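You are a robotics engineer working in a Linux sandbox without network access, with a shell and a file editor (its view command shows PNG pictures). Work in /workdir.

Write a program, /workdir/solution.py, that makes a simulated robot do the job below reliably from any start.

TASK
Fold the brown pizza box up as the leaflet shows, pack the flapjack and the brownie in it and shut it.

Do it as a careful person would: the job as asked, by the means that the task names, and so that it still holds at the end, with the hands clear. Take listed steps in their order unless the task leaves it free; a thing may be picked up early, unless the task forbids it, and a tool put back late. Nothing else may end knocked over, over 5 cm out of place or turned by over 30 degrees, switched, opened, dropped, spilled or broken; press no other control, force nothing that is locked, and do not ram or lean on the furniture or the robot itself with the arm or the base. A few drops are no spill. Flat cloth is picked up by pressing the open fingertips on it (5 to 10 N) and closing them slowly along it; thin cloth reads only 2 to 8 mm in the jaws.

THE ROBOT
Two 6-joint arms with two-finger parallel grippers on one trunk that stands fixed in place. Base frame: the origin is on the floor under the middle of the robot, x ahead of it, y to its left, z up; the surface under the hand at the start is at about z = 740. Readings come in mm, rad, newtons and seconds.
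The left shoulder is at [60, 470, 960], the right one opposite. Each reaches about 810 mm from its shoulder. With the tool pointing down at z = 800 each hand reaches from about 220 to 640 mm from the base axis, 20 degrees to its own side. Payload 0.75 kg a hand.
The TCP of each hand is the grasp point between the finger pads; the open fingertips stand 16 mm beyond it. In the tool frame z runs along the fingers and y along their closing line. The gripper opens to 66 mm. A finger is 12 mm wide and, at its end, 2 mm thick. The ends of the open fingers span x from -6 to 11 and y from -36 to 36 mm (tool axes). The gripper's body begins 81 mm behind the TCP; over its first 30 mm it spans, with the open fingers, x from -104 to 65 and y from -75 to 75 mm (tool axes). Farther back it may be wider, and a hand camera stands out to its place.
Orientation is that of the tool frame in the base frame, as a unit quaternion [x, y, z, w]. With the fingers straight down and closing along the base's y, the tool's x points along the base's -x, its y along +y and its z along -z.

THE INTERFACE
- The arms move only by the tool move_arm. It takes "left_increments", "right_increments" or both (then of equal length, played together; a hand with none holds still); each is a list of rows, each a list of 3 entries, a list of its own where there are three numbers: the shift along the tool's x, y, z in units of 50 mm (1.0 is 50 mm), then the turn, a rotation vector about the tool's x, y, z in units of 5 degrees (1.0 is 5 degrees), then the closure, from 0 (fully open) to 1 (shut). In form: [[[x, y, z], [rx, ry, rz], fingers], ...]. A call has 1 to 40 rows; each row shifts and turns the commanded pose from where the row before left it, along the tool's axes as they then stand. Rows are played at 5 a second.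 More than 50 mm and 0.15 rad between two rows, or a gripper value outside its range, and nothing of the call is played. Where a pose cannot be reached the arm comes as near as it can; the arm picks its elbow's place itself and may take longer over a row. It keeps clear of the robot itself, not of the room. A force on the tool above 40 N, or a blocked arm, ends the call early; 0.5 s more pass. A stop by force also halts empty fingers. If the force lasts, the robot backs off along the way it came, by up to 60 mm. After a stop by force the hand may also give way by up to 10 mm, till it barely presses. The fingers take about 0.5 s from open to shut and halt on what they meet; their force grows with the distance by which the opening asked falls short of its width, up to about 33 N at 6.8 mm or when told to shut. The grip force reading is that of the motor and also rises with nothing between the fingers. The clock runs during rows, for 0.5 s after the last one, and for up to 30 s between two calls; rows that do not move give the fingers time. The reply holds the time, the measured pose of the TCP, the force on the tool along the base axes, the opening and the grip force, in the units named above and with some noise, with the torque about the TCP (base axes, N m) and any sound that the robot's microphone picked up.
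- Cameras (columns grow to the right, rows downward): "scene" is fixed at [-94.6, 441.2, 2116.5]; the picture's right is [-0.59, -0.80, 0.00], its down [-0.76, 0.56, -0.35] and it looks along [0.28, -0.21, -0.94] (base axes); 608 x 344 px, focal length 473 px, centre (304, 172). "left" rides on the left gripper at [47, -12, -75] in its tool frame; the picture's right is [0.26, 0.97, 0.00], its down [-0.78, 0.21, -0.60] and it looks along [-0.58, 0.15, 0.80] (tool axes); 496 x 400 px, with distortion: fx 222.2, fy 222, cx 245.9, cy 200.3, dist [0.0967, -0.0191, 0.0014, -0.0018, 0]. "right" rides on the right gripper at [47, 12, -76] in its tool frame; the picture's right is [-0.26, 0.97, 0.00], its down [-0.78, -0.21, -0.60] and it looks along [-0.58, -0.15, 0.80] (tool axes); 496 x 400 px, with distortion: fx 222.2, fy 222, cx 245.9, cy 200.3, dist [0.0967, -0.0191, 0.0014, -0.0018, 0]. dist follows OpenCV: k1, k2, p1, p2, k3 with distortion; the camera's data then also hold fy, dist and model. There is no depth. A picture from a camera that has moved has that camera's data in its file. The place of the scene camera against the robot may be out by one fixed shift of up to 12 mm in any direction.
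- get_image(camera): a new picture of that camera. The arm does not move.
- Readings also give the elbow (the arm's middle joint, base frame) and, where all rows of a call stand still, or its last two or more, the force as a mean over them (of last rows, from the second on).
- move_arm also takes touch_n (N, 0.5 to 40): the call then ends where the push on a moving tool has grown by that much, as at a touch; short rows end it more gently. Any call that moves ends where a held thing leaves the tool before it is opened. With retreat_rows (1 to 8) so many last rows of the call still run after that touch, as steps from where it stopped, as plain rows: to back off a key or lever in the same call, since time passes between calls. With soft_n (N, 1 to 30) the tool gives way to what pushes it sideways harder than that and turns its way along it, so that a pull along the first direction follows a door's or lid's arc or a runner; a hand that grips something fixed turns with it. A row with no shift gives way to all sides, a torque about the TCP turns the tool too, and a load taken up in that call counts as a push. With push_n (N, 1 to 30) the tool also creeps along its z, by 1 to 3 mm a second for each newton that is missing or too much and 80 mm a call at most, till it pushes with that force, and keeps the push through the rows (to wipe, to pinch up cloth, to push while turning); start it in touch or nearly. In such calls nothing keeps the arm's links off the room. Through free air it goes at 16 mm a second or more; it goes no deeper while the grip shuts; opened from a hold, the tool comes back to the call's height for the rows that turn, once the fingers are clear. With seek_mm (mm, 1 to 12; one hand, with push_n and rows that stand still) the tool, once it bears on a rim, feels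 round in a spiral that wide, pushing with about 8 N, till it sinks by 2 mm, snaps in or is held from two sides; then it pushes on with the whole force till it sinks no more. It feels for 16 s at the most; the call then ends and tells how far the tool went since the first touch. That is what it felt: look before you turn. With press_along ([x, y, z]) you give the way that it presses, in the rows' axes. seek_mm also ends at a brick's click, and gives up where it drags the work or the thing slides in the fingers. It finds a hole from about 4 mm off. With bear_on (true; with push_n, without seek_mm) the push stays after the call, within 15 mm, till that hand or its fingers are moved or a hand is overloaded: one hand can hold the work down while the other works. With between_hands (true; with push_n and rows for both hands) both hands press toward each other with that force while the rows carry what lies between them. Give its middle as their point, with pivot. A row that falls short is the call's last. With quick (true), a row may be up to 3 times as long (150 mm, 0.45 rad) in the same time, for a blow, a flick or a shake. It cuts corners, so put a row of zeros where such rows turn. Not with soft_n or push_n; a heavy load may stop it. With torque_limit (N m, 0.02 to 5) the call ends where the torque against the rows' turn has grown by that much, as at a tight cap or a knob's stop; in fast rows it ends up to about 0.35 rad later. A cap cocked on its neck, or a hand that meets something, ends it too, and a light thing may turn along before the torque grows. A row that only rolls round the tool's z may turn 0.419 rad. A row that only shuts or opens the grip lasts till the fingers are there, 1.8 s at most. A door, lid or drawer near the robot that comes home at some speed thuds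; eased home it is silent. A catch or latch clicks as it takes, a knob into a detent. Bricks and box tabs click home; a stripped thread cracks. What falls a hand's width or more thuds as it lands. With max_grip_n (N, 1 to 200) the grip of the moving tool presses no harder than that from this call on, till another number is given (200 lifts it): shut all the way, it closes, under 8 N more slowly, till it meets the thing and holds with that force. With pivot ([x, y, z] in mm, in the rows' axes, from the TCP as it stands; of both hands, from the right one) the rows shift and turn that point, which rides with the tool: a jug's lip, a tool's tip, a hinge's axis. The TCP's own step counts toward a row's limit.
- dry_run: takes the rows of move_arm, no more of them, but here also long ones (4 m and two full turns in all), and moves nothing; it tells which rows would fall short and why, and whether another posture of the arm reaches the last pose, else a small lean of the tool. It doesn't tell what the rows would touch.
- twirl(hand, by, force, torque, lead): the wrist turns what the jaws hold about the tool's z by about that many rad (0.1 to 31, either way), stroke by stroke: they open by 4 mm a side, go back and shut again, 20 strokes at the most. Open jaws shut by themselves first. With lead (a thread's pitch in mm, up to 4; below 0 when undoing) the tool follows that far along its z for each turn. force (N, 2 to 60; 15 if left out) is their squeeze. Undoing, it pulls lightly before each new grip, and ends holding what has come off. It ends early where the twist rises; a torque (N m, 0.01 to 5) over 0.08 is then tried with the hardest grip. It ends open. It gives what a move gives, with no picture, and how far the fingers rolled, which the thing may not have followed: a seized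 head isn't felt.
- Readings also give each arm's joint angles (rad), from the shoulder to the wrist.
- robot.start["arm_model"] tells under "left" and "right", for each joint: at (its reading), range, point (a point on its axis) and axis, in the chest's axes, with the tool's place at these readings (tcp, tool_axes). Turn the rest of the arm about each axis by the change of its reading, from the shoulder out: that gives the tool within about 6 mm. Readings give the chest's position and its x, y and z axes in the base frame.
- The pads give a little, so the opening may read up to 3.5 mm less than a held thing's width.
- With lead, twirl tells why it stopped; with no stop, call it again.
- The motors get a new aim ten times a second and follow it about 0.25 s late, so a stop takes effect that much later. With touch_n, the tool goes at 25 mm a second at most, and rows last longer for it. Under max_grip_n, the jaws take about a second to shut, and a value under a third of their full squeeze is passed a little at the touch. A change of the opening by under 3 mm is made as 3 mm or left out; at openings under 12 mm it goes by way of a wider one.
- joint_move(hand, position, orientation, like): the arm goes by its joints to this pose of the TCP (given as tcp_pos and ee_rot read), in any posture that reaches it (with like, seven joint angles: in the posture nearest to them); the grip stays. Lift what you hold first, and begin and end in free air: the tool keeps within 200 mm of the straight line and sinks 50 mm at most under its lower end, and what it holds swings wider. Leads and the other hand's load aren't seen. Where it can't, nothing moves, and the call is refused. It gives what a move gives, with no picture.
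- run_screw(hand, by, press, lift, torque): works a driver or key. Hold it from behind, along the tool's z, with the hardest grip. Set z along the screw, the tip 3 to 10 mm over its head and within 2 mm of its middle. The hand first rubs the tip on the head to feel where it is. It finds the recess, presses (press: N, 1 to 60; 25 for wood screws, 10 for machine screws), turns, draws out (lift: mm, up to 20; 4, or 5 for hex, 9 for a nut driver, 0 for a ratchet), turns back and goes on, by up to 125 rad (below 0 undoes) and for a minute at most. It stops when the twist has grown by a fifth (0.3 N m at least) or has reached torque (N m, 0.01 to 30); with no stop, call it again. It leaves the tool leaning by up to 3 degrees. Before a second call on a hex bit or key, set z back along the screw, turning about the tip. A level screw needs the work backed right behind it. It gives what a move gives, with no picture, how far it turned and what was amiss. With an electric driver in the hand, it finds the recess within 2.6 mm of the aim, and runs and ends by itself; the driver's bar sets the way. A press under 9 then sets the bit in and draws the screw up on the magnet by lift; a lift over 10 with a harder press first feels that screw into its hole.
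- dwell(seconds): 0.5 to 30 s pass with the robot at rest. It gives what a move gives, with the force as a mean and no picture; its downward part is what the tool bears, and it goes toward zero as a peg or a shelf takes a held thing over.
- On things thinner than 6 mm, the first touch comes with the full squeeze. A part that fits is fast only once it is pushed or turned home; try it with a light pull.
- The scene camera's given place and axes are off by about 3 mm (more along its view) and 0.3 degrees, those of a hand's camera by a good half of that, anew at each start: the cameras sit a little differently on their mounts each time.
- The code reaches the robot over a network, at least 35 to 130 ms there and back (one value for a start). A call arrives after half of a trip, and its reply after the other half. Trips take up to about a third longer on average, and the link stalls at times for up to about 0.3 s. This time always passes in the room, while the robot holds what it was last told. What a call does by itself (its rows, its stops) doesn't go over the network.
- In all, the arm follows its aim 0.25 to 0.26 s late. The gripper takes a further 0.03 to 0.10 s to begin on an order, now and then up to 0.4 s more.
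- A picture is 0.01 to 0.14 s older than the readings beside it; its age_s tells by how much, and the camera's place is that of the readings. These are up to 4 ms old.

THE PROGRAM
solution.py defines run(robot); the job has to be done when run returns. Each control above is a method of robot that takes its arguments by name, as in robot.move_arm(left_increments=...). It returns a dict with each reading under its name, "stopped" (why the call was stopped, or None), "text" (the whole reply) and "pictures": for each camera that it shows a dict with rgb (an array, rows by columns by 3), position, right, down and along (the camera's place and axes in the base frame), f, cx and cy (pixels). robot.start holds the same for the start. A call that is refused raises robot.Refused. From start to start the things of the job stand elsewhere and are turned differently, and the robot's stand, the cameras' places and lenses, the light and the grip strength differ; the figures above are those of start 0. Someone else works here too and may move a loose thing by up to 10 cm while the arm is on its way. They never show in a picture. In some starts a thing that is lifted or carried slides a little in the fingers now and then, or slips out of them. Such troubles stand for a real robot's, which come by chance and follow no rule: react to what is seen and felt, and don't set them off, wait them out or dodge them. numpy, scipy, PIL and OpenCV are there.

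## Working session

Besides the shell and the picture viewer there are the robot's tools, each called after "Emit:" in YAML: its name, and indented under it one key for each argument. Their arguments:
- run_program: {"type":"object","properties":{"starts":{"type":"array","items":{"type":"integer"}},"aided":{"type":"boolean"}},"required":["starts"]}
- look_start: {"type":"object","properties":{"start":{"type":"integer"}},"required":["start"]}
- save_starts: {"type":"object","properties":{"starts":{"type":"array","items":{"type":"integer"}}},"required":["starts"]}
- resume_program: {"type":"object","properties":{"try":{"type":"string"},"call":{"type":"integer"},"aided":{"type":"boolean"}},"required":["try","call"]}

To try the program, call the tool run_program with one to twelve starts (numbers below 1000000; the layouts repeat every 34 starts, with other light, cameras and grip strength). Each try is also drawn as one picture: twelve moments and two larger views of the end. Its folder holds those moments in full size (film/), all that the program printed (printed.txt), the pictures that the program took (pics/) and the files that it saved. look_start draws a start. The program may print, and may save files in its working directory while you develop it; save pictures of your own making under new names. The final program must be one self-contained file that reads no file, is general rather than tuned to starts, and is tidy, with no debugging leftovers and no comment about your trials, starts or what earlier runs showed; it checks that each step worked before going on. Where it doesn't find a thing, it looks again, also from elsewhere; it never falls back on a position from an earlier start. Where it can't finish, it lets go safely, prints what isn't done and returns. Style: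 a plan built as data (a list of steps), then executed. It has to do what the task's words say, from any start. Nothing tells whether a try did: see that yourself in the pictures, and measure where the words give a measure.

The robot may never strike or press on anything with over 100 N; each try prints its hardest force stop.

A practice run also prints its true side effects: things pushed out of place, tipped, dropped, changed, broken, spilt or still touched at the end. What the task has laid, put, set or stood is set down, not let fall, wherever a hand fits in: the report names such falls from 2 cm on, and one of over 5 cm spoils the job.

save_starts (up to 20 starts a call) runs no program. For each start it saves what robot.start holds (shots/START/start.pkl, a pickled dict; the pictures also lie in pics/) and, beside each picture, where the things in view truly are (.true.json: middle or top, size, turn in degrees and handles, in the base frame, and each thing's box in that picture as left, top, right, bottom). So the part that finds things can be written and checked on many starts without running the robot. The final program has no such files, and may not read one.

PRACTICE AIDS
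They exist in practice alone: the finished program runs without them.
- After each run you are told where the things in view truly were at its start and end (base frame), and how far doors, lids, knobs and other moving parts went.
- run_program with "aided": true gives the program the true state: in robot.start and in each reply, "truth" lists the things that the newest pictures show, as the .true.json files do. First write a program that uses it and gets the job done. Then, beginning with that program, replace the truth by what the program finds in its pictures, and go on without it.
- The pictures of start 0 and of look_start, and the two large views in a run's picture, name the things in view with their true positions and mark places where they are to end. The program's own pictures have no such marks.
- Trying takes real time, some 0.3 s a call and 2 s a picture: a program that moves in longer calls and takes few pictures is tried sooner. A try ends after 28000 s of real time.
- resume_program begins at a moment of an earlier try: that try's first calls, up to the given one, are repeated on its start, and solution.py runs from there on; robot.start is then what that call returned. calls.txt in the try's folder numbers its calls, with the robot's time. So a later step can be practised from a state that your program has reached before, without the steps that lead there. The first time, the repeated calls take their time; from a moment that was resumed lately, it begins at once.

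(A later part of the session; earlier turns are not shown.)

View /tmp/m.png

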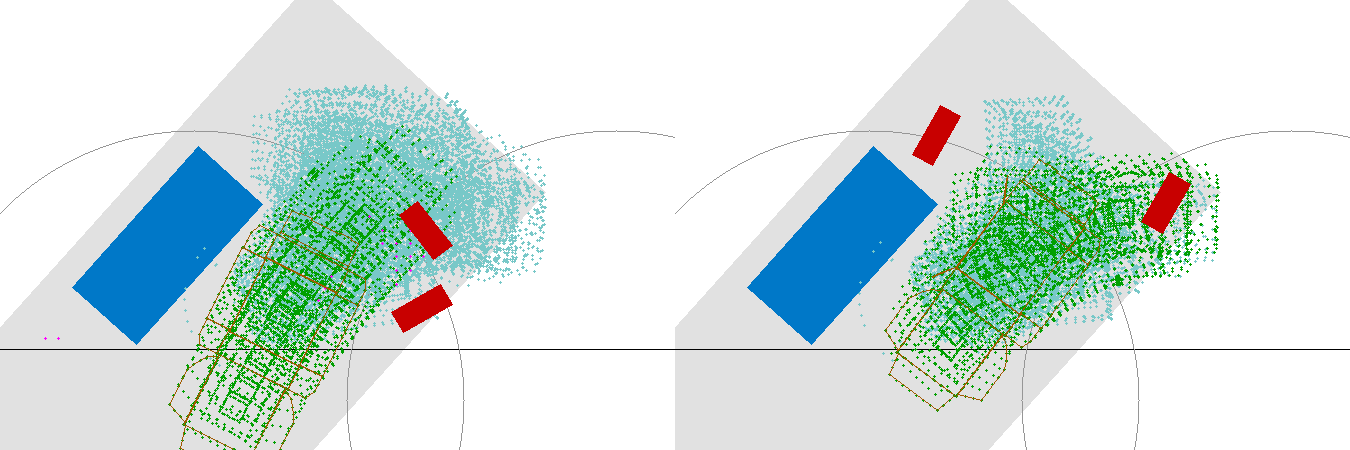

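```bash
cd /workdir; wc -l src/*.py
```

```text
   116 src/a_geometry.py
   208 src/b_arm.py
   158 src/c_box.py
   334 src/d_vision.py
   247 src/e_rig.py
   184 src/f_roles.py
   462 src/g_steps.py
   134 src/h_plan.py
   129 src/i_look.py
    63 src/j_move.py
   248 src/k_bars.py
    82 src/l_run.py
  2365 total
```

```bash
cd /workdir; cat src/k_bars.py src/l_run.py
```

```text
# ---------------------------------------------------------------- handling the bars

BAR_GRIP = 4.0                         # well under what dents them
LIFT = 35.0
HANDY = 6.0                            # with this much to spare, a bar is within reach
GRIP_CHOICES = grid((-20, 0, 20), range(-50, 51, 10), (0, 180)).T          # along the bar, tilt, roll
GRIPS = shift(0, GRIP_CHOICES[0], 4 + 5 * sin(abs(GRIP_CHOICES[1]))) @ pointing(90, *GRIP_CHOICES[1:])
GRIP_COSTS = abs(GRIP_CHOICES[0]) / 5 + abs(GRIP_CHOICES[1]) / 12
PACKING_GRIPS = abs(GRIP_CHOICES[1]) <= 20
PLAIN_GRIPS = (GRIP_CHOICES[0] == 0) & (GRIP_CHOICES[1] % 20 == 0)
CONTACTS = [turn('z', heading) @ shift(-half, along)                       # where to push, x pointing into the bar
            for heading in range(0, 360, 90) for half, along in ([(62.5, 0)] if heading % 180 else grid([26], (-35, 0, 35)))]
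GYRATION = 36.0                        # the mean distance of its underside from its middle


def spare_at(rig, arm, poses, gap, bar):
    """How much an arm has to spare with its hand at each of the poses, where it may touch only that bar.
    With no bar given, the loose things do not count."""
    spare = np.minimum(arm.solve(poses)[1], ENOUGH)
    able = spare > 0
    if able.any():
        balls = placed(poses[able], hand_balls(gap))
        loose = 2 * apart(balls, thinned(rig.room.loose_balls(bar), 12)) + 8 if bar else np.inf
        spare[able] = np.minimum(spare[able], np.minimum(rig.room.clearance(balls), loose).min(1))
    return spare


def grip_spare(rig, arm, bar, poses, which=slice(None)):
    """For each pose of a bar and each grip, how much the arm has to spare in taking it or laying it down so."""
    hands = poses[..., None, :, :] @ GRIPS[which]
    spare = np.minimum(*(spare_at(rig, arm, shift(z=z) @ hands, OPEN, bar) for z in (0, 50))) - GRIP_COSTS[which]
    return np.minimum(spare, rig.room.clearance(placed(poses, BAR_BALLS)).min(-1, keepdims=True) + 18)


def ease(rig, poses):
    """How much an arm has to spare in reaching for a bar at each of the poses, in a grip that fits into the box."""
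    return np.max([grip_spare(rig, arm, None, poses, PACKING_GRIPS) for arm in rig.arms], (0, -1))


def bar_room(rig, bar, poses):
    """How much room a bar has on the table at each of the poses."""
    balls = placed(poses, BAR_BALLS)
    room = np.minimum(rig.room.clearance(balls, low=True), apart(balls, thinned(rig.room.loose_balls(bar), 12)) + 8)
    return np.minimum(room, rig.room.support(balls[..., :3]) - 15).min(-1)


def settle(rig, arm, way):
    """Go to a waypoint, and tell the shift that makes up for how far off the fingers come to rest."""
    rig.go(arm, [replace(way, rest=1)])
    return shift(*(way.pose - arm.tip)[:3, 3].clip(-4, 4) / 2)


def check_bar(arm):
    if not arm.holds_bar:
        raise Trouble(f'the {arm.name} hand has no bar in it')


def take_bar(rig, arm, bar, grip):
    rig.travel_to(arm, shift(z=50) @ bar.pose @ grip, OPEN)
    rig.confirm(arm, bar)
    correction = settle(rig, arm, Way(shift(z=22) @ bar.pose @ grip))
    rig.confirm(arm, bar)
    pose = correction @ bar.pose @ grip
    rig.go(arm, [Way(shift(z=22) @ pose), Way(pose, pace=8)])
    rig.go(arm, [Way(pose, 0, rest=7)], max_grip_n=BAR_GRIP)
    check_bar(arm)
    rig.go(arm, [Way(shift(z=LIFT) @ pose, 0, pace=8)])
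    check_bar(arm)


def lay_bar(rig, arm, bar, grip, target, height):
    """Carry the bar that is held to so high over its target, lower it, let go and rise again."""
    pose = target @ grip
    rig.travel_to(arm, shift(z=height) @ pose, 0, bar, grip)
    pose = settle(rig, arm, Way(shift(z=15) @ pose, 0, pace=12)) @ pose
    check_bar(arm)
    rig.go(arm, [Way(pose, 0, pace=4, rest=1)])
    free = arm.width + 9
    rig.go(arm, [Way(pose, free, rest=4)])
    rig.room.put(bar, place_of(target))
    rig.go(arm, [Way(shift(z=max(height, 50)) @ pose, free, pace=12)], max_grip_n=FULL_GRIP)


def move_bar(rig, arm, bar, grip, target, height):
    """Take a bar to the target. If that fails while the bar is still held, it is laid back."""
    bar.lost = True
    take_bar(rig, arm, bar, grip)
    try:
        lay_bar(rig, arm, bar, grip, target, height)
    except Trouble:
        if arm.holds_bar:
            arm.sync()
            lay_bar(rig, arm, bar, grip, bar.pose, LIFT)
        else:
            bar.expect_place(place_of(arm.tip @ inv(grip)), 30, 30)
        raise


def parking_spots(rig, bar, needs, clear_for):
    """Poses for a bar and their merit. Best are those clear of all needs, next those from which an arm can take it
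    on to such a one, last those clear of more than so many needs."""
    poses = on_table(*grid(range(200, 760, 30), range(-760, 950, 30), range(0, 180, 30)).T)
    poses = poses[rig.room.support(poses[:, :3, 3]) > 55]
    poses = poses[bar_room(rig, bar, poses) > 15]
    if not standing_walls(rig.room.box.angles):
        u, v, yaw = grid(range(-60, 61, 30), range(-120, 121, 30), range(0, 180, 30)).T
        poses = np.vstack([poses, rig.room.box.pose @ shift(u, v, CARD) @ turn('z', yaw)])
    poses = poses[ease(rig, poses) > 2 * HANDY]
    gaps = np.array([bar_gap(poses[:, None], thinned(floor, 8), on_table(*places[::-2].T)).min(1)
                     for floor, places in needs])
    lasts = (np.minimum.accumulate(gaps) > 2 * BAR_GAP).sum(0)
    lasting = lasts == len(needs)
    merit = np.where(lasting, 30 + gaps.min(0).clip(0, 70) / 10, 8 * lasts / len(needs))
    on_card = poses[:, 2, 3] > TABLE
    merit[(lasts <= clear_for) | on_card] = -np.inf
    for arm in () if bar.handed_on else rig.arms:
        spare = grip_spare(rig, arm, bar, poses, PLAIN_GRIPS)
        onward = spare[:, spare[lasting].max(0, initial=0) > 8].max(1, initial=0)
        merit = np.maximum(merit, np.where(onward > 10, 14 + onward / 4 - 3 * on_card, -np.inf))
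    return poses[np.isfinite(merit)], merit[np.isfinite(merit)]


def parking_options(rig, bar, spots, merit):
    """Score, arm, grip and pose for laying a bar on one of the spots."""
    for arm in rig.arms:
        pick = grip_spare(rig, arm, bar, bar.pose)
        for k, about in itertools.product(np.flatnonzero(pick > 0), (0, 180)):
            targets = spots @ turn('z', about)
            spare = np.minimum(grip_spare(rig, arm, bar, targets, [k])[:, 0], pick[k])
            far = norm((targets - bar.pose)[:, :3, 3], axis=1)
            turned = abs(wrap(atan(targets[:, 1, 0], targets[:, 0, 0]) - bar.state[2]))
            scores = merit - far / 120 - turned / 60 - np.maximum(14 - spare, 0) ** 2 / 20
            scores[(spare < 2) | (far + turned < 25)] = -np.inf
            best = np.argsort(-scores)[:6]
            yield from ((scores[n], arm, GRIPS[k], targets[n]) for n in best if scores[n] > -np.inf)


def park(rig, bar, needs, clear_for=0):
    """Lay a bar aside, clear of more than so many of the needs. Tells whether there was a place for it."""
    spots = parking_spots(rig, bar, needs, clear_for)
    options = sorted(parking_options(rig, bar, *spots), key=lambda option: -option[0])
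    for _ in range(6):
        if not options:
            break
        _, arm, grip, target = options[0]
        start, end = (arm.solve(shift(z=LIFT) @ pose @ grip)[0] for pose in (bar.pose, target))
        if rig.route(arm, start, end, 0, bar, grip) is not None:
            move_bar(rig, arm, bar, grip, target, LIFT)
            rig.confirm(arm, bar)
            bar.lost, bar.handed_on = False, any(in_the_way(bar, *need) for need in needs)
            rig.go_home(arm)
            return True
        options = [option for option in options if norm(to_vector(inv(target @ grip) @ option[3] @ option[2])) > 80]
    return False


def pushed(contact, far):
    """Where a bar gets to, in its own frame, when a finger goes so far along the x of a frame on its side."""
    pose = shift()
    for _ in range(int(far / 5)):
        lever = (pose @ contact - pose)[1::-1, 3] * [-1, 1] / GYRATION
        step = np.linalg.solve(np.eye(2) + np.outer(lever, lever), 5 * contact[:2, 0])
        pose = shift(*step) @ pose @ turn('z', np.degrees(lever @ step / GYRATION))
    return pose


def nudge(rig, bar):
    """Push a bar that is hard to reach along the table with shut fingers. Tells whether that could be of use."""
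    options, now = [], ease(rig, bar.pose)
    if now > HANDY:
        return False
    azimuth, tilt, roll = grid(range(0, 360, 30), (0, 15, 30, 45), range(0, 360, 90)).T
    overhang = 12 * np.tan(np.radians(tilt + 15)) * np.maximum(-cos(azimuth), 0)
    hands = shift(-7 - overhang, 0, 4 + 5 * sin(tilt)) @ pointing(azimuth, tilt, roll)
    for contact, far in itertools.product(CONTACTS, (30, 50, 70)):
        moved = np.array([pushed(contact, part * far) for part in (0, .5, 1)])
        room, gain = bar_room(rig, bar, bar.pose @ moved), ease(rig, bar.pose @ moved[-1])
        if room[1:].min() >= min(10, room[0]) and gain > now + 8:
            line = contact @ shift(np.array([-9, -9, far, far - 8]), 0, np.array([45, 0, 0, 45]))
            for arm in rig.arms:
                spare = spare_at(rig, arm, (bar.pose @ line)[:, None] @ hands, 0, bar).min(0)
                scores = np.where(spare > -1, min(gain, 16) + np.minimum(spare, 16) - tilt / 8 - far / 25, -np.inf)
                if spare.max() > -1:
                    options.append((scores.max(), arm, line @ hands[scores.argmax()], moved[-1]))
    if not options:
        return False
    _, arm, line, move = max(options, key=lambda option: option[0])
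    bar.lost = True
    rig.travel_to(arm, bar.pose @ line[0], 0)
    rig.confirm(arm, bar)
    rig.go(arm, [Way(pose, 0, pace=8) for pose in line[1:]], bar.pose)
    bar.expect_place(place_of(bar.pose @ move), 12, 10)
    rig.go_home(arm)
    return True


def make_way(rig, bar, needs):
    """Do what can be done about a bar that is in the way of a need. Tells whether to choose the box's places anew."""
    clashes = [k for k, need in enumerate(needs) if bar.height or in_the_way(bar, *need)]
    if not clashes:
        return False
    if park(rig, bar, needs, clashes[0]) or bar.parking > PARKING and nudge(rig, bar):
        bar.parking = 2 * PARKING
        return True
    bar.parking *= 3
    return bar.parking < 30 * PARKING


def bring_near(rig, bar):
    """Get a bar that is hard to reach nearer. Tells whether it was moved."""
    box = rig.room.box
    if ease(rig, bar.pose) > HANDY:
        return False
    return nudge(rig, bar) or park(rig, bar, [(floor_balls([box.angles]), box.state[None, :3])])


class Pack(Step):
    """Lay a bar across the base of the box."""
    order = ('put', 'leave')

    def __init__(self, bar, v, front):
        self.title, self.bar, self.slot = f'pack the {bar.name}', bar, shift(0, v, CARD) @ turn('z', 90)
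        self.front = front             # the bar has to lie behind this line

    def parts(self, angles):
        return [(self.packing(grip, cost, about) for grip, cost in zip(GRIPS, GRIP_COSTS) for about in (0, 180))]

    def packing(self, grip, cost, about):
        put, pick = self.slot @ turn('z', about) @ grip, self.bar.pose @ grip
        return Role({'put': [Way(shift(z=75) @ put, 0), Way(put, 0)], 'leave': [Way(shift(z=75) @ put, 60)]}, cost,
                    (shift(z=50) @ pick, pick))

    def perform(self, rig, hand):
        grip = inv(self.bar.pose) @ hand.role.pick[-1]
        move_bar(rig, hand.arm, self.bar, grip, rig.room.box.pose @ hand.role.beats['put'][-1].pose @ inv(grip), 75)

    def done(self, rig):
        room, bar = rig.room, self.bar
        for aside in ASIDE[:2]:
            if bar.lost:
                find_bar([rig.look_over(room.box.pose[:3, 3], aside)], room, bar)
        u, v, _ = apply(inv(room.box.pose) @ bar.pose, with_column(BAR.border[0], 0)).T
        if bar.lost or abs(u).max() > 90 or v.max() > 93 or v.min() < self.front:
            return False
        room.bars.remove(bar)
        return True


# ---------------------------------------------------------------- the plan and carrying it out

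ATTEMPTS = 4
PREPARATIONS = 20                      # moves of the box or the bars ahead of one step


def make_plan(flapjack, brownie):
    """The leaflet's steps, with the bars packed before the lid is shut."""
    return [
        *[Crease(f'{side} wall', 57.7, 89, 85, [f'{side} front ear', f'{side} back ear']) for side in SIDES],
        *[Ear(side, end) for end in ('front', 'back') for side in SIDES],
        RaiseFront(),
        RollFront(),
        *[Crease(f'{side} wing', 50, 91, 86) for side in SIDES],
        Crease('flap', 50, 62, 45),
        RaiseLid(),
        Pack(flapjack, 36, 2),
        Pack(brownie, -31, -88),
        Shut(),
    ]


def prepare(rig, stations, steps):
    """Bring the box to where the first of the steps can be done, with no bar in the way. Gives its cast."""
    room, moves = rig.room, 0
    for _ in range(PREPARATIONS):
        for bar in room.bars:
            if bar.lost:
                seek_bar(rig, bar)
        if isinstance(steps[0], Pack) and bring_near(rig, steps[0].bar):
            continue
        needs = stations.needs(steps, stations.choose(steps, moves))
        if any(make_way(rig, bar, needs) for bar in room.bars):
            continue
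        floor, places = needs[0]
        if any(in_the_way(bar, floor, places) for bar in room.bars):
            raise Trouble('a bar is in the way')
        if len(places) == 1:
            return Casting(rig, steps[0], room.box.angles).best(places[0])
        Slide().along(rig, places)
        rig.withdraw()
        inspect(rig, [{}])
        moves += 1
    raise Trouble('the box did not get to its place')


def carry_out(rig, stations, steps):
    """Do the first of the steps, till it is seen to be done."""
    step = steps[0]
    for _ in range(ATTEMPTS):
        guesses = [{}]
        try:
            cast = prepare(rig, stations, steps)
            guesses += step.mishaps + step.course[-1:]
            lead, *helps = cast.roles
            step.perform(rig, Hand(rig, cast.arm, lead), *(Hand(rig, rig.other(cast.arm), role) for role in helps))
            guesses.reverse()
        except Trouble as trouble:
            print(f'{step.title}: {trouble}')
        rig.recover()
        inspect(rig, guesses, step.focus)
        if step.done(rig):
            return
    raise Trouble(f'could not {step.title}')


def run(robot):
    rig, bars = Rig(robot), [Bar(name) for name in TINTS]
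    plan = make_plan(*bars)
    try:
        survey(rig, bars)
        stations = Stations(rig)
        while plan:
            carry_out(rig, stations, plan)
            plan.pop(0)
        print('The box is folded, packed and shut.')
    except (Trouble, robot.Refused) as trouble:
        print(f'Given up: {trouble}. Not done:', '; '.join(step.title for step in plan))
        with suppress(Trouble, robot.Refused):
            rig.recover()
```

```bash
cd /workdir; cat src/a_geometry.py src/b_arm.py src/c_box.py
```

```text
"""Fold the pizza box as its leaflet shows, pack the two bars in it and shut it.

Lengths are in mm, angles in degrees, forces in N. Poses are 4 x 4 matrices.
"""
import itertools
import re
from contextlib import suppress
from copy import copy
from dataclasses import dataclass, replace

import cv2
import numpy as np
from scipy import ndimage, optimize
from scipy.sparse import coo_matrix
from scipy.sparse.csgraph import dijkstra
from scipy.spatial import cKDTree
from scipy.spatial.distance import cdist
from scipy.spatial.transform import Rotation

TABLE = 740.0                          # height of the table top
PLATE_FRONT, PLATE_TOP, PLATE_END = 175.0, 850.0, 675.0      # the robot's mounting plate, with some room round it


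class Trouble(Exception):
    """A step did not work."""


# ---------------------------------------------------------------- geometry

inv = np.linalg.inv
norm = np.linalg.norm


def sin(degrees):
    return np.sin(np.radians(degrees))


def cos(degrees):
    return np.cos(np.radians(degrees))


def atan(y, x):
    return np.degrees(np.arctan2(y, x))


def acos(x):
    return np.degrees(np.arccos(np.clip(x, -1, 1)))


def wrap(degrees, period=360):
    return (degrees + period / 2) % period - period / 2


def unit(v):
    return v / (norm(v, axis=-1, keepdims=True) + 1e-12)


def shift(x=0.0, y=0.0, z=0.0):
    xyz = np.stack(np.broadcast_arrays(x, y, z), -1)
    m = np.tile(np.eye(4), xyz.shape[:-1] + (1, 1))
    m[..., :3, 3] = xyz
    return m


def turn(axis, degrees):
    i, j = {'x': (1, 2), 'y': (2, 0), 'z': (0, 1)}[axis]
    m = np.tile(np.eye(4), np.shape(degrees) + (1, 1))
    m[..., i, i] = m[..., j, j] = cos(degrees)
    m[..., j, i] = sin(degrees)
    m[..., i, j] = -m[..., j, i]
    return m


def frame(position, axes):
    m = shift(*position)
    m[:3, :3] = axes
    return m


def on_table(x, y, yaw):
    return shift(x, y, TABLE) @ turn('z', yaw)


def place_of(pose):
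    """x, y and yaw of a pose that lies on the table."""
    return np.array([pose[0, 3], pose[1, 3], atan(pose[1, 0], pose[0, 0])])


def from_vector(v):
    """The pose given by a shift and a rotation vector."""
    return frame(v[:3], Rotation.from_rotvec(v[3:], degrees=True).as_matrix())


def to_vector(pose):
    return np.r_[pose[:3, 3], Rotation.from_matrix(pose[:3, :3]).as_rotvec(degrees=True)]


def apply(pose, points):
    return points @ np.swapaxes(pose[..., :3, :3], -1, -2) + pose[..., None, :3, 3]


def between(a, b, mm, degrees):
    """Poses from just after a up to b, no farther apart than given."""
    v = to_vector(inv(a) @ b)
    count = int(np.ceil(max(norm(v[:3]) / mm, norm(v[3:]) / degrees, 1e-3)))
    return [a @ from_vector(v * k / count) for k in range(1, count + 1)]


def grid(*axes):
    return np.stack(np.meshgrid(*axes, indexing='ij'), -1).reshape(-1, len(axes)).astype(float)


def pointing(azimuth, tilt, roll=0.0):
    """Fingers lean toward the azimuth, away from straight down; at roll 0 the jaws close across that way."""
    return turn('z', azimuth) @ turn('y', 180 - tilt) @ turn('z', roll)


# ---------------------------------------------------------------- the arms

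OPEN = 66.0
FULL_GRIP = 200
TIP = shift(5, 0, 16)                  # between the finger ends, from the TCP; all hand poses are of this point
AXES = 'zyyzyz'
LIMITS = np.array([[-120, -95, 15, -168, 27, -168], [120, 70, 168, 168, 119, 168]])  # the wrist stays bent one way
REACH = 601.0                          # shoulder to wrist
STIFFNESS = 1.3                        # N for each mm that the fingers are off their aim, roughly
SAG = np.array([0, -.15, -.17, -.34, -.17, 0])        # degrees per N m of the arm's own weight
GIVE = np.array([.63, .26, .27, .57, .54, 2.9])       # degrees per N m of load
MOST_GIVE = 5.6                                       # with more, the arm counts as blocked
PLAY = np.array([.24, .04, .14, .19, .17, .34])       # degrees by which friction holds a joint back ...
PLAY_PER_WEIGHT = np.array([0, .09, .13, 0, 0, 0])    # ... and more per N m that it bears

# The hand as balls (x, y, z, radius). The fingers' y counts from their pads.
FINGER_BALLS = np.array([[0, 1, -6, 6], [-2, 3, -22, 10], [-5, 6, -45, 16], [-8, 10, -72, 22]], float)
FINGER_CORNERS = np.array([[6, -1, 1], [6, 4, 1], [-6, -1, 1], [19, 28, -55], [14, 45, -90], [-35, -1, -90],
                           [-35, 45, -90]], float)
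BODY_BALLS = np.array([[x, y, -115, 27] for x in (-21, 3) for y in (-55, -19, 19, 55)]
                      + [[42, y, -107, 24] for y in (-10, 10)]
                      + [[-62, 0, -142, 36], [-98, 0, -142, 36]]
                      + [[-8, 0, z, 38] for z in (-160, -195, -228)], float)
FOREARM_BALLS = np.array([[0, 0, z, 36] for z in range(0, 290, 40)], float)
UPPER_ARM_BALLS = 5


def hand_balls(gap):
    finger = FINGER_BALLS + [0, gap / 2, 0, 0]
    return np.vstack([finger, finger * [1, -1, 1, 1], BODY_BALLS])


UPPER_HAND = hand_balls(0)[:, 2] < -30
ARM = slice(len(UPPER_HAND), None)     # the balls of forearm and upper arm


def placed(pose, balls):
    centres = apply(pose, balls[..., :3])
    return np.concatenate([centres, np.broadcast_to(balls[..., 3:], centres.shape[:-1] + (1,))], -1)


def thinned(balls, cell):
    return balls[np.unique(np.round(balls[:, :3] / cell), axis=0, return_index=True)[1]]


def apart(a, b):
    """The gap between each of the balls a and the nearest of the balls b."""
    flat = a.reshape(-1, 4)
    gaps = [(cdist(some[:, :3], b[:, :3]) - b[:, 3]).min(1) for some in np.array_split(flat, len(flat) // 2000 + 1)]
    return (np.concatenate(gaps) - flat[:, 3]).reshape(a.shape[:-1])


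@dataclass
class Way:
    """A waypoint of one hand."""
    pose: np.ndarray
    gap: float = OPEN
    load: tuple = (0, 0, 0)            # the force that the fingers are to exert there
    pace: float = 20                   # mm a row
    rest: int = 0                      # rows to stand still there

    def within(self, pose):
        return replace(self, pose=pose @ self.pose, load=pose[:3, :3] @ self.load)


class Arm:
    """Kinematics and compliance of one arm. Joint angles are true ones, and alike for both sides."""

    def __init__(self, name, start):
        self.name = name
        self.side = 1 if name == 'left' else -1
        model = start['arm_model'][name]
        point = np.array(model['point'])
        self.shoulder = point[1] + np.round(start['chest position'])
        upper = point[3] - point[1]
        self.upper, self.fore = norm(upper), norm(point[5] - point[3])
        self.bend = atan(norm(upper[:2]), upper[2]) - np.degrees(model['at'][1])
        self.hand = shift(z=norm(model['tcp'] - point[5])) @ TIP
        self.offset = np.zeros(6)      # true minus read joint angles
        self.seat = np.eye(4)          # takes the arm from where it should be mounted to where it is
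        self.lean = np.zeros(6)        # the way that each joint last turned
        self.load = np.zeros(3)
        self.read(start)
        self.gap = OPEN if self.width > OPEN - 3 else self.width
        self.mount = inv(self.read_tip) @ camera_pose(start['pictures'][name])   # as the robot takes it to be
        self.camera = self.mount       # as it is found to be
        self.sync()

    def frames(self, q):
        """The frames of the six joints and of the fingertips."""
        links = [shift(), shift(self.upper * sin(self.bend), 0, self.upper * cos(self.bend)),
                 shift(z=self.fore), shift(), shift(), self.hand]
        frames = [self.seat @ shift(*self.shoulder)]
        for j, link in enumerate(links):
            joint = frames.pop() @ turn(AXES[j], q[..., j])
            frames += [joint, joint @ link]
        return frames

    def forward(self, q):
        return self.frames(q)[-1]

    def solve(self, tip):
        """Joint angles for these poses, and how far inside the arm's range they lie (about in mm)."""
        wrist = inv(self.seat) @ tip @ inv(self.hand)
        w = wrist[..., :3, 3] - self.shoulder
        out, far = norm(w[..., :2], axis=-1), norm(w, axis=-1)
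        azimuth, rise = atan(w[..., 1], w[..., 0]), atan(w[..., 2], out)
        excess = self.upper ** 2 - self.fore ** 2
        lift = 90 - self.bend - rise - acos((far ** 2 + excess) / (2 * self.upper * far))
        pitch = 90 - rise + acos((far ** 2 - excess) / (2 * self.fore * far))
        m = turn('y', -pitch) @ turn('z', -azimuth) @ wrist
        q = np.stack([azimuth, lift, pitch - lift, atan(m[..., 1, 2], m[..., 0, 2]),
                      acos(m[..., 2, 2]), atan(m[..., 2, 1], -m[..., 2, 0])], -1)
        return q, np.minimum(self.slack(q), np.minimum(REACH - far, out - 170))

    @staticmethod
    def slack(q):
        housing = np.maximum(88 - q[..., 4], 125 - np.abs(q[..., 5]))   # it meets the forearm
        return 2 * np.minimum(np.minimum(q - LIMITS[0], LIMITS[1] - q).min(-1), housing)

    def balls(self, q, gap):
        """The hand, then forearm and upper arm, as balls."""
        frames = self.frames(q)
        upper = np.array([[0, 0, z, 45] for z in np.linspace(0, self.upper, UPPER_ARM_BALLS)])
        return np.concatenate([placed(frames[-1], hand_balls(gap)), placed(frames[2], FOREARM_BALLS),
                               placed(frames[1], upper)], -2)

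    def read(self, reply):
        axes = Rotation.from_quat(reply[self.name + '_ee_rot']).as_matrix()
        self.read_tip = frame(reply[self.name + '_tcp_pos'], axes) @ TIP
        self.q = self.solve(self.seat @ self.read_tip)[0] + self.offset
        self.tip = self.forward(self.q)
        self.width, self.force = reply[self.name + '_grip_width'], np.array(reply[self.name + '_wrist_force'])

    @property
    def holds_bar(self):
        return self.gap == 0 and 40 < self.width < 57

    def sync(self):
        """Take the place that the unloaded arm has got to as the one that it was sent to."""
        self.goal, self.load = self.q, np.zeros(3)
        self.sent = self.command(self.goal)

    def command(self, q):
        """The TCP pose to ask for, so that the soft joints come to rest at q under the present load."""
        frames = self.frames(q)
        at = np.array([f[:3, 3] for f in frames])
        axes = np.array([f[:3, 'xyz'.index(a)] for f, a in zip(frames, AXES)])

        def torque(point, force, joints):
            return (np.cross(point - at[:6], force) * axes).sum(1) * (np.arange(6) < joints) / 1000

        weight = (torque((at[1] + at[2]) / 2, [0, 0, -7.8], 2) + torque((at[2] + at[3]) / 2, [0, 0, -7.8], 4)
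                  + torque(apply(frames[6], np.array([[-5, 0, -136]]))[0], [0, 0, -8.8], 6))
        give = GIVE * torque(at[6], self.load, 6)
        give /= max(1, abs(give).max() / MOST_GIVE)
        ahead = SAG * weight + give + self.lean * (PLAY + PLAY_PER_WEIGHT * abs(weight))
        return inv(self.seat) @ self.forward(q - self.offset + ahead) @ inv(TIP)

    def aim(self, q):
        """The TCP pose and the opening to ask for, with q as the next goal."""
        self.lean = np.clip(self.lean + (q - self.goal) / .11, -1, 1)
        self.goal = q
        return self.command(q), self.gap

    def aims(self, ways):
        """The aims that lead through the waypoints on straight lines."""
        aims = []
        for way in ways:
            poses = between(self.forward(self.goal), way.pose, way.pace, 6)
            loads = np.linspace(self.load, way.load, len(poses) + 1)[1:]
            self.gap = way.gap
            for pose, self.load in zip(poses, loads):
                q, slack = self.solve(pose)
                if slack < -10 or abs(q - self.goal).max() > 40:
                    raise Trouble(f'the {self.name} hand cannot reach')
                aims.append(self.aim(q))
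            aims += aims[-1:] * way.rest
        return aims

    def brace(self, load, count):
        """So many aims by which the hand stays where it is and comes to exert that force."""
        aims = []
        for self.load in np.linspace(self.load, load, count + 1)[1:]:
            aims.append(self.aim(self.goal))
        return aims

    def rows(self, pose, gap, count):
        """So many rows for move_arm that lead from the last aim to this one."""
        whole, rows = to_vector(inv(self.sent) @ pose), []
        for k in range(count):
            step = to_vector(inv(from_vector(whole * k / count)) @ from_vector(whole * (k + 1) / count))
            rows.append([(step[:3] / 50).tolist(), (step[3:] / 5).tolist(), float(1 - gap / OPEN)])
        self.sent = pose
        return rows

    def swing(self, a, b):
        """Joint angles on the straight way in joint space from just after a up to b."""
        tips = self.forward(np.linspace(a, b, 9))[:, :3, 3]
        count = max(norm(np.diff(tips, axis=0), axis=1).max() * 8 / 44, norm(b - a) / 8.5, 1)
        return np.linspace(a, b, int(np.ceil(count)) + 1)[1:]


def camera_pose(picture):
    return frame(picture['position'], Rotation.from_matrix(
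        np.array([picture['right'], picture['down'], picture['along']]).T).as_matrix())


# ---------------------------------------------------------------- the things
# Box frame: origin under the middle of the base, x to the right side wall, y toward the lid.

CARD = 3.0
PARKING = 6.0                          # what it costs to lay a bar aside, where a move of the box costs about 3


@dataclass
class Panel:
    outline: np.ndarray                # on the flat blank
    parent: str = ''
    hinge: tuple = (0, 0, 0)           # a point of the crease, and the way from the panel across it

    @property
    def crease(self):
        """A frame on the table under the crease, its x pointing away from the panel."""
        return shift(*self.hinge[:2]) @ turn('z', self.hinge[2])


def both_sides(half):
    return np.array(half + [(-x, y) for x, y in reversed(half)], float)


def blank_panels():
    panels = {
        'base': Panel(both_sides([(86.5, -91.5), (86.5, 91.5)])),
        'front wall': Panel(both_sides([(88, -148.5), (88, -91.5)]), 'base', (0, -91.5, 90)),
        'wall top': Panel(both_sides([(84.2, -155.4), (84.2, -148.5)]), 'front wall', (0, -148.5, 90)),
        'inner wall': Panel(both_sides([(34, -211.5), (35, -214.5), (63, -214.5), (64, -211.5), (81.4, -211.5),
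                                        (84.2, -155.4)]), 'wall top', (0, -155.4, 90)),
        'back wall': Panel(both_sides([(88, 91.5), (88, 148.5)]), 'base', (0, 91.5, -90)),
        'lid': Panel(both_sides([(83.5, 148.5), (83.5, 322)]), 'back wall', (0, 148.5, -90)),
        'flap': Panel(both_sides([(78.3, 322), (66.4, 372)]), 'lid', (0, 322, -90)),
    }
    wall = np.array([(86.5, -88.3), (144.2, -88.3), (144.2, 88.3), (86.5, 88.3)])
    ear = np.array([(89, 88.3), (142.4, 88.3), (142.4, 126.5), (132.5, 148.2), (89, 148.2)])
    wing = np.array([(82, 154), (92, 156.7), (104, 164.3), (115.5, 178.5), (124, 192.5), (132, 209.5), (132, 296.5),
                     (82, 316.3)])
    for side, u in (('right', 1), ('left', -1)):
        panels[f'{side} wall'] = Panel(wall * [u, 1], 'base', (86.5 * u, 0, 90 + 90 * u))
        panels[f'{side} wing'] = Panel(wing * [u, 1], 'lid', (82 * u, 250, 90 + 90 * u))
        for end, v in (('back', 1), ('front', -1)):
            panels[f'{side} {end} ear'] = Panel(ear * [u, v], f'{side} wall', (86.5 * u, 88.3 * v, -90 * v))
    return panels


def rim(outline, spacing, inset=0.0):
    """Points along an outline, and the way outward at each."""
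    ahead = np.roll(outline, -1, 0)
    sense = np.sign((outline[:, 0] * ahead[:, 1] - outline[:, 1] * ahead[:, 0]).sum())
    points, normals = [], []
    for a, b in zip(outline, ahead):
        length, along = norm(b - a), unit(b - a)
        if length > 3 * inset:
            for s in np.linspace(inset, length - inset, int((length - 2 * inset) / spacing + 1.5)):
                points.append(a + along * s)
                normals.append(sense * np.array([along[1], -along[0]]))
    return np.array(points), np.array(normals)


def with_column(points, value):
    return np.c_[points, np.broadcast_to(value, len(points))]


class Shape:
    """Flat panels joined by creases. Its state is x, y, yaw and one angle for each panel."""

    def __init__(self, panels, thickness):
        self.panels, self.thickness, self.names = panels, thickness, list(panels)
        self.pivots = [p.crease @ shift(z=thickness / 2) for p in panels.values()]
        rims = [rim(p.outline, 5, 3) for p in panels.values()]
        self.rim, self.normal = np.vstack([r[0] for r in rims]), np.vstack([r[1] for r in rims])
        self.owner = np.concatenate([np.full(len(r[0]), k) for k, r in enumerate(rims)])
        self.border = [rim(p.outline, 20)[0] for p in panels.values()]

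    def parts(self, state):
        """For each panel, the pose that takes it from the flat blank to its place."""
        poses = {'': on_table(state[..., 0], state[..., 1], state[..., 2])}
        for k, ((name, panel), pivot) in enumerate(zip(self.panels.items(), self.pivots)):
            poses[name] = poses[panel.parent] @ pivot @ turn('y', state[..., 3 + k]) @ inv(pivot)
        return np.stack([poses[name] for name in self.names], -3)

    def state(self, angles, place=(0, 0, 0)):
        return np.r_[place, [angles.get(name, 0.0) for name in self.names]]

    def outlines(self, state):
        """For each panel, points round its underside where it is now."""
        return [apply(part, with_column(border, 0)) for part, border in zip(self.parts(state), self.border)]

    def balls(self, state, without=()):
        points = []
        for name, pose, border in zip(self.names, self.parts(state), self.border):
            middle = border.mean(0)
            for scale in (1, .65, .3) if np.ptp(border, axis=0).min() > 100 else (1,):
                if name not in without:
                    points.append(apply(pose, with_column(middle + scale * (border - middle), self.thickness / 2)))
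        return with_column(np.vstack(points), self.thickness / 2)


BOX = Shape(blank_panels(), CARD)
BAR = Shape({'bar': Panel(both_sides([(26, -62.5), (26, 62.5)]))}, 16.0)
BAR_BALLS = BAR.balls(BAR.state({})) - [0, 0, TABLE, 0]
# Weights for the logarithms of red, green and blue, over the table's, and a constant: 1 on that bar, 0 on card.
TINTS = {'flapjack': (-7.5, 14.4, -6.9, -.7), 'brownie': (5.7, -9.1, 3.4, 0)}


class Thing:
    """What is believed about one thing: its state and the covariance of that."""

    def __init__(self, shape, place):
        self.shape, self.state = shape, shape.state({}, place)
        self.cov = np.eye(len(self.state)) * 1e-6

    @property
    def pose(self):
        return on_table(*self.state[:3])

    @property
    def angles(self):
        return dict(zip(self.shape.names, self.state[3:]))

    def expect(self, index, value, spread):
        self.state[index] = value
        self.cov[index], self.cov[:, index] = 0, 0
        self.cov[index, index] = np.square(spread)

    def expect_place(self, place, mm, degrees):
        self.expect([0, 1, 2], place, [mm, mm, degrees])

    def expect_angles(self, angles, spread):
        for name, angle in angles.items():
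            self.expect(3 + self.shape.names.index(name), angle, spread)

    def roughly(self, mm, degrees, fold_degrees=0):
        """The same belief, but less sure of the place and of the creases that are folded."""
        belief = Thing(self.shape, self.state[:3])
        belief.expect_place(self.state[:3], mm, degrees)
        belief.expect_angles({name: angle for name, angle in self.angles.items() if abs(angle) > 3}, fold_degrees)
        return belief

    def balls(self):
        return self.shape.balls(self.state)



class Bar(Thing):
    def __init__(self, name):
        super().__init__(BAR, (400, 0, 0))
        self.name = name
        self.lost = True               # it may lie elsewhere
        self.height = 0.0              # of what it lies on
        self.parking = PARKING
        self.handed_on = False         # it has been laid down for the other arm to take

    @property
    def pose(self):
        return shift(z=self.height) @ super().pose
```

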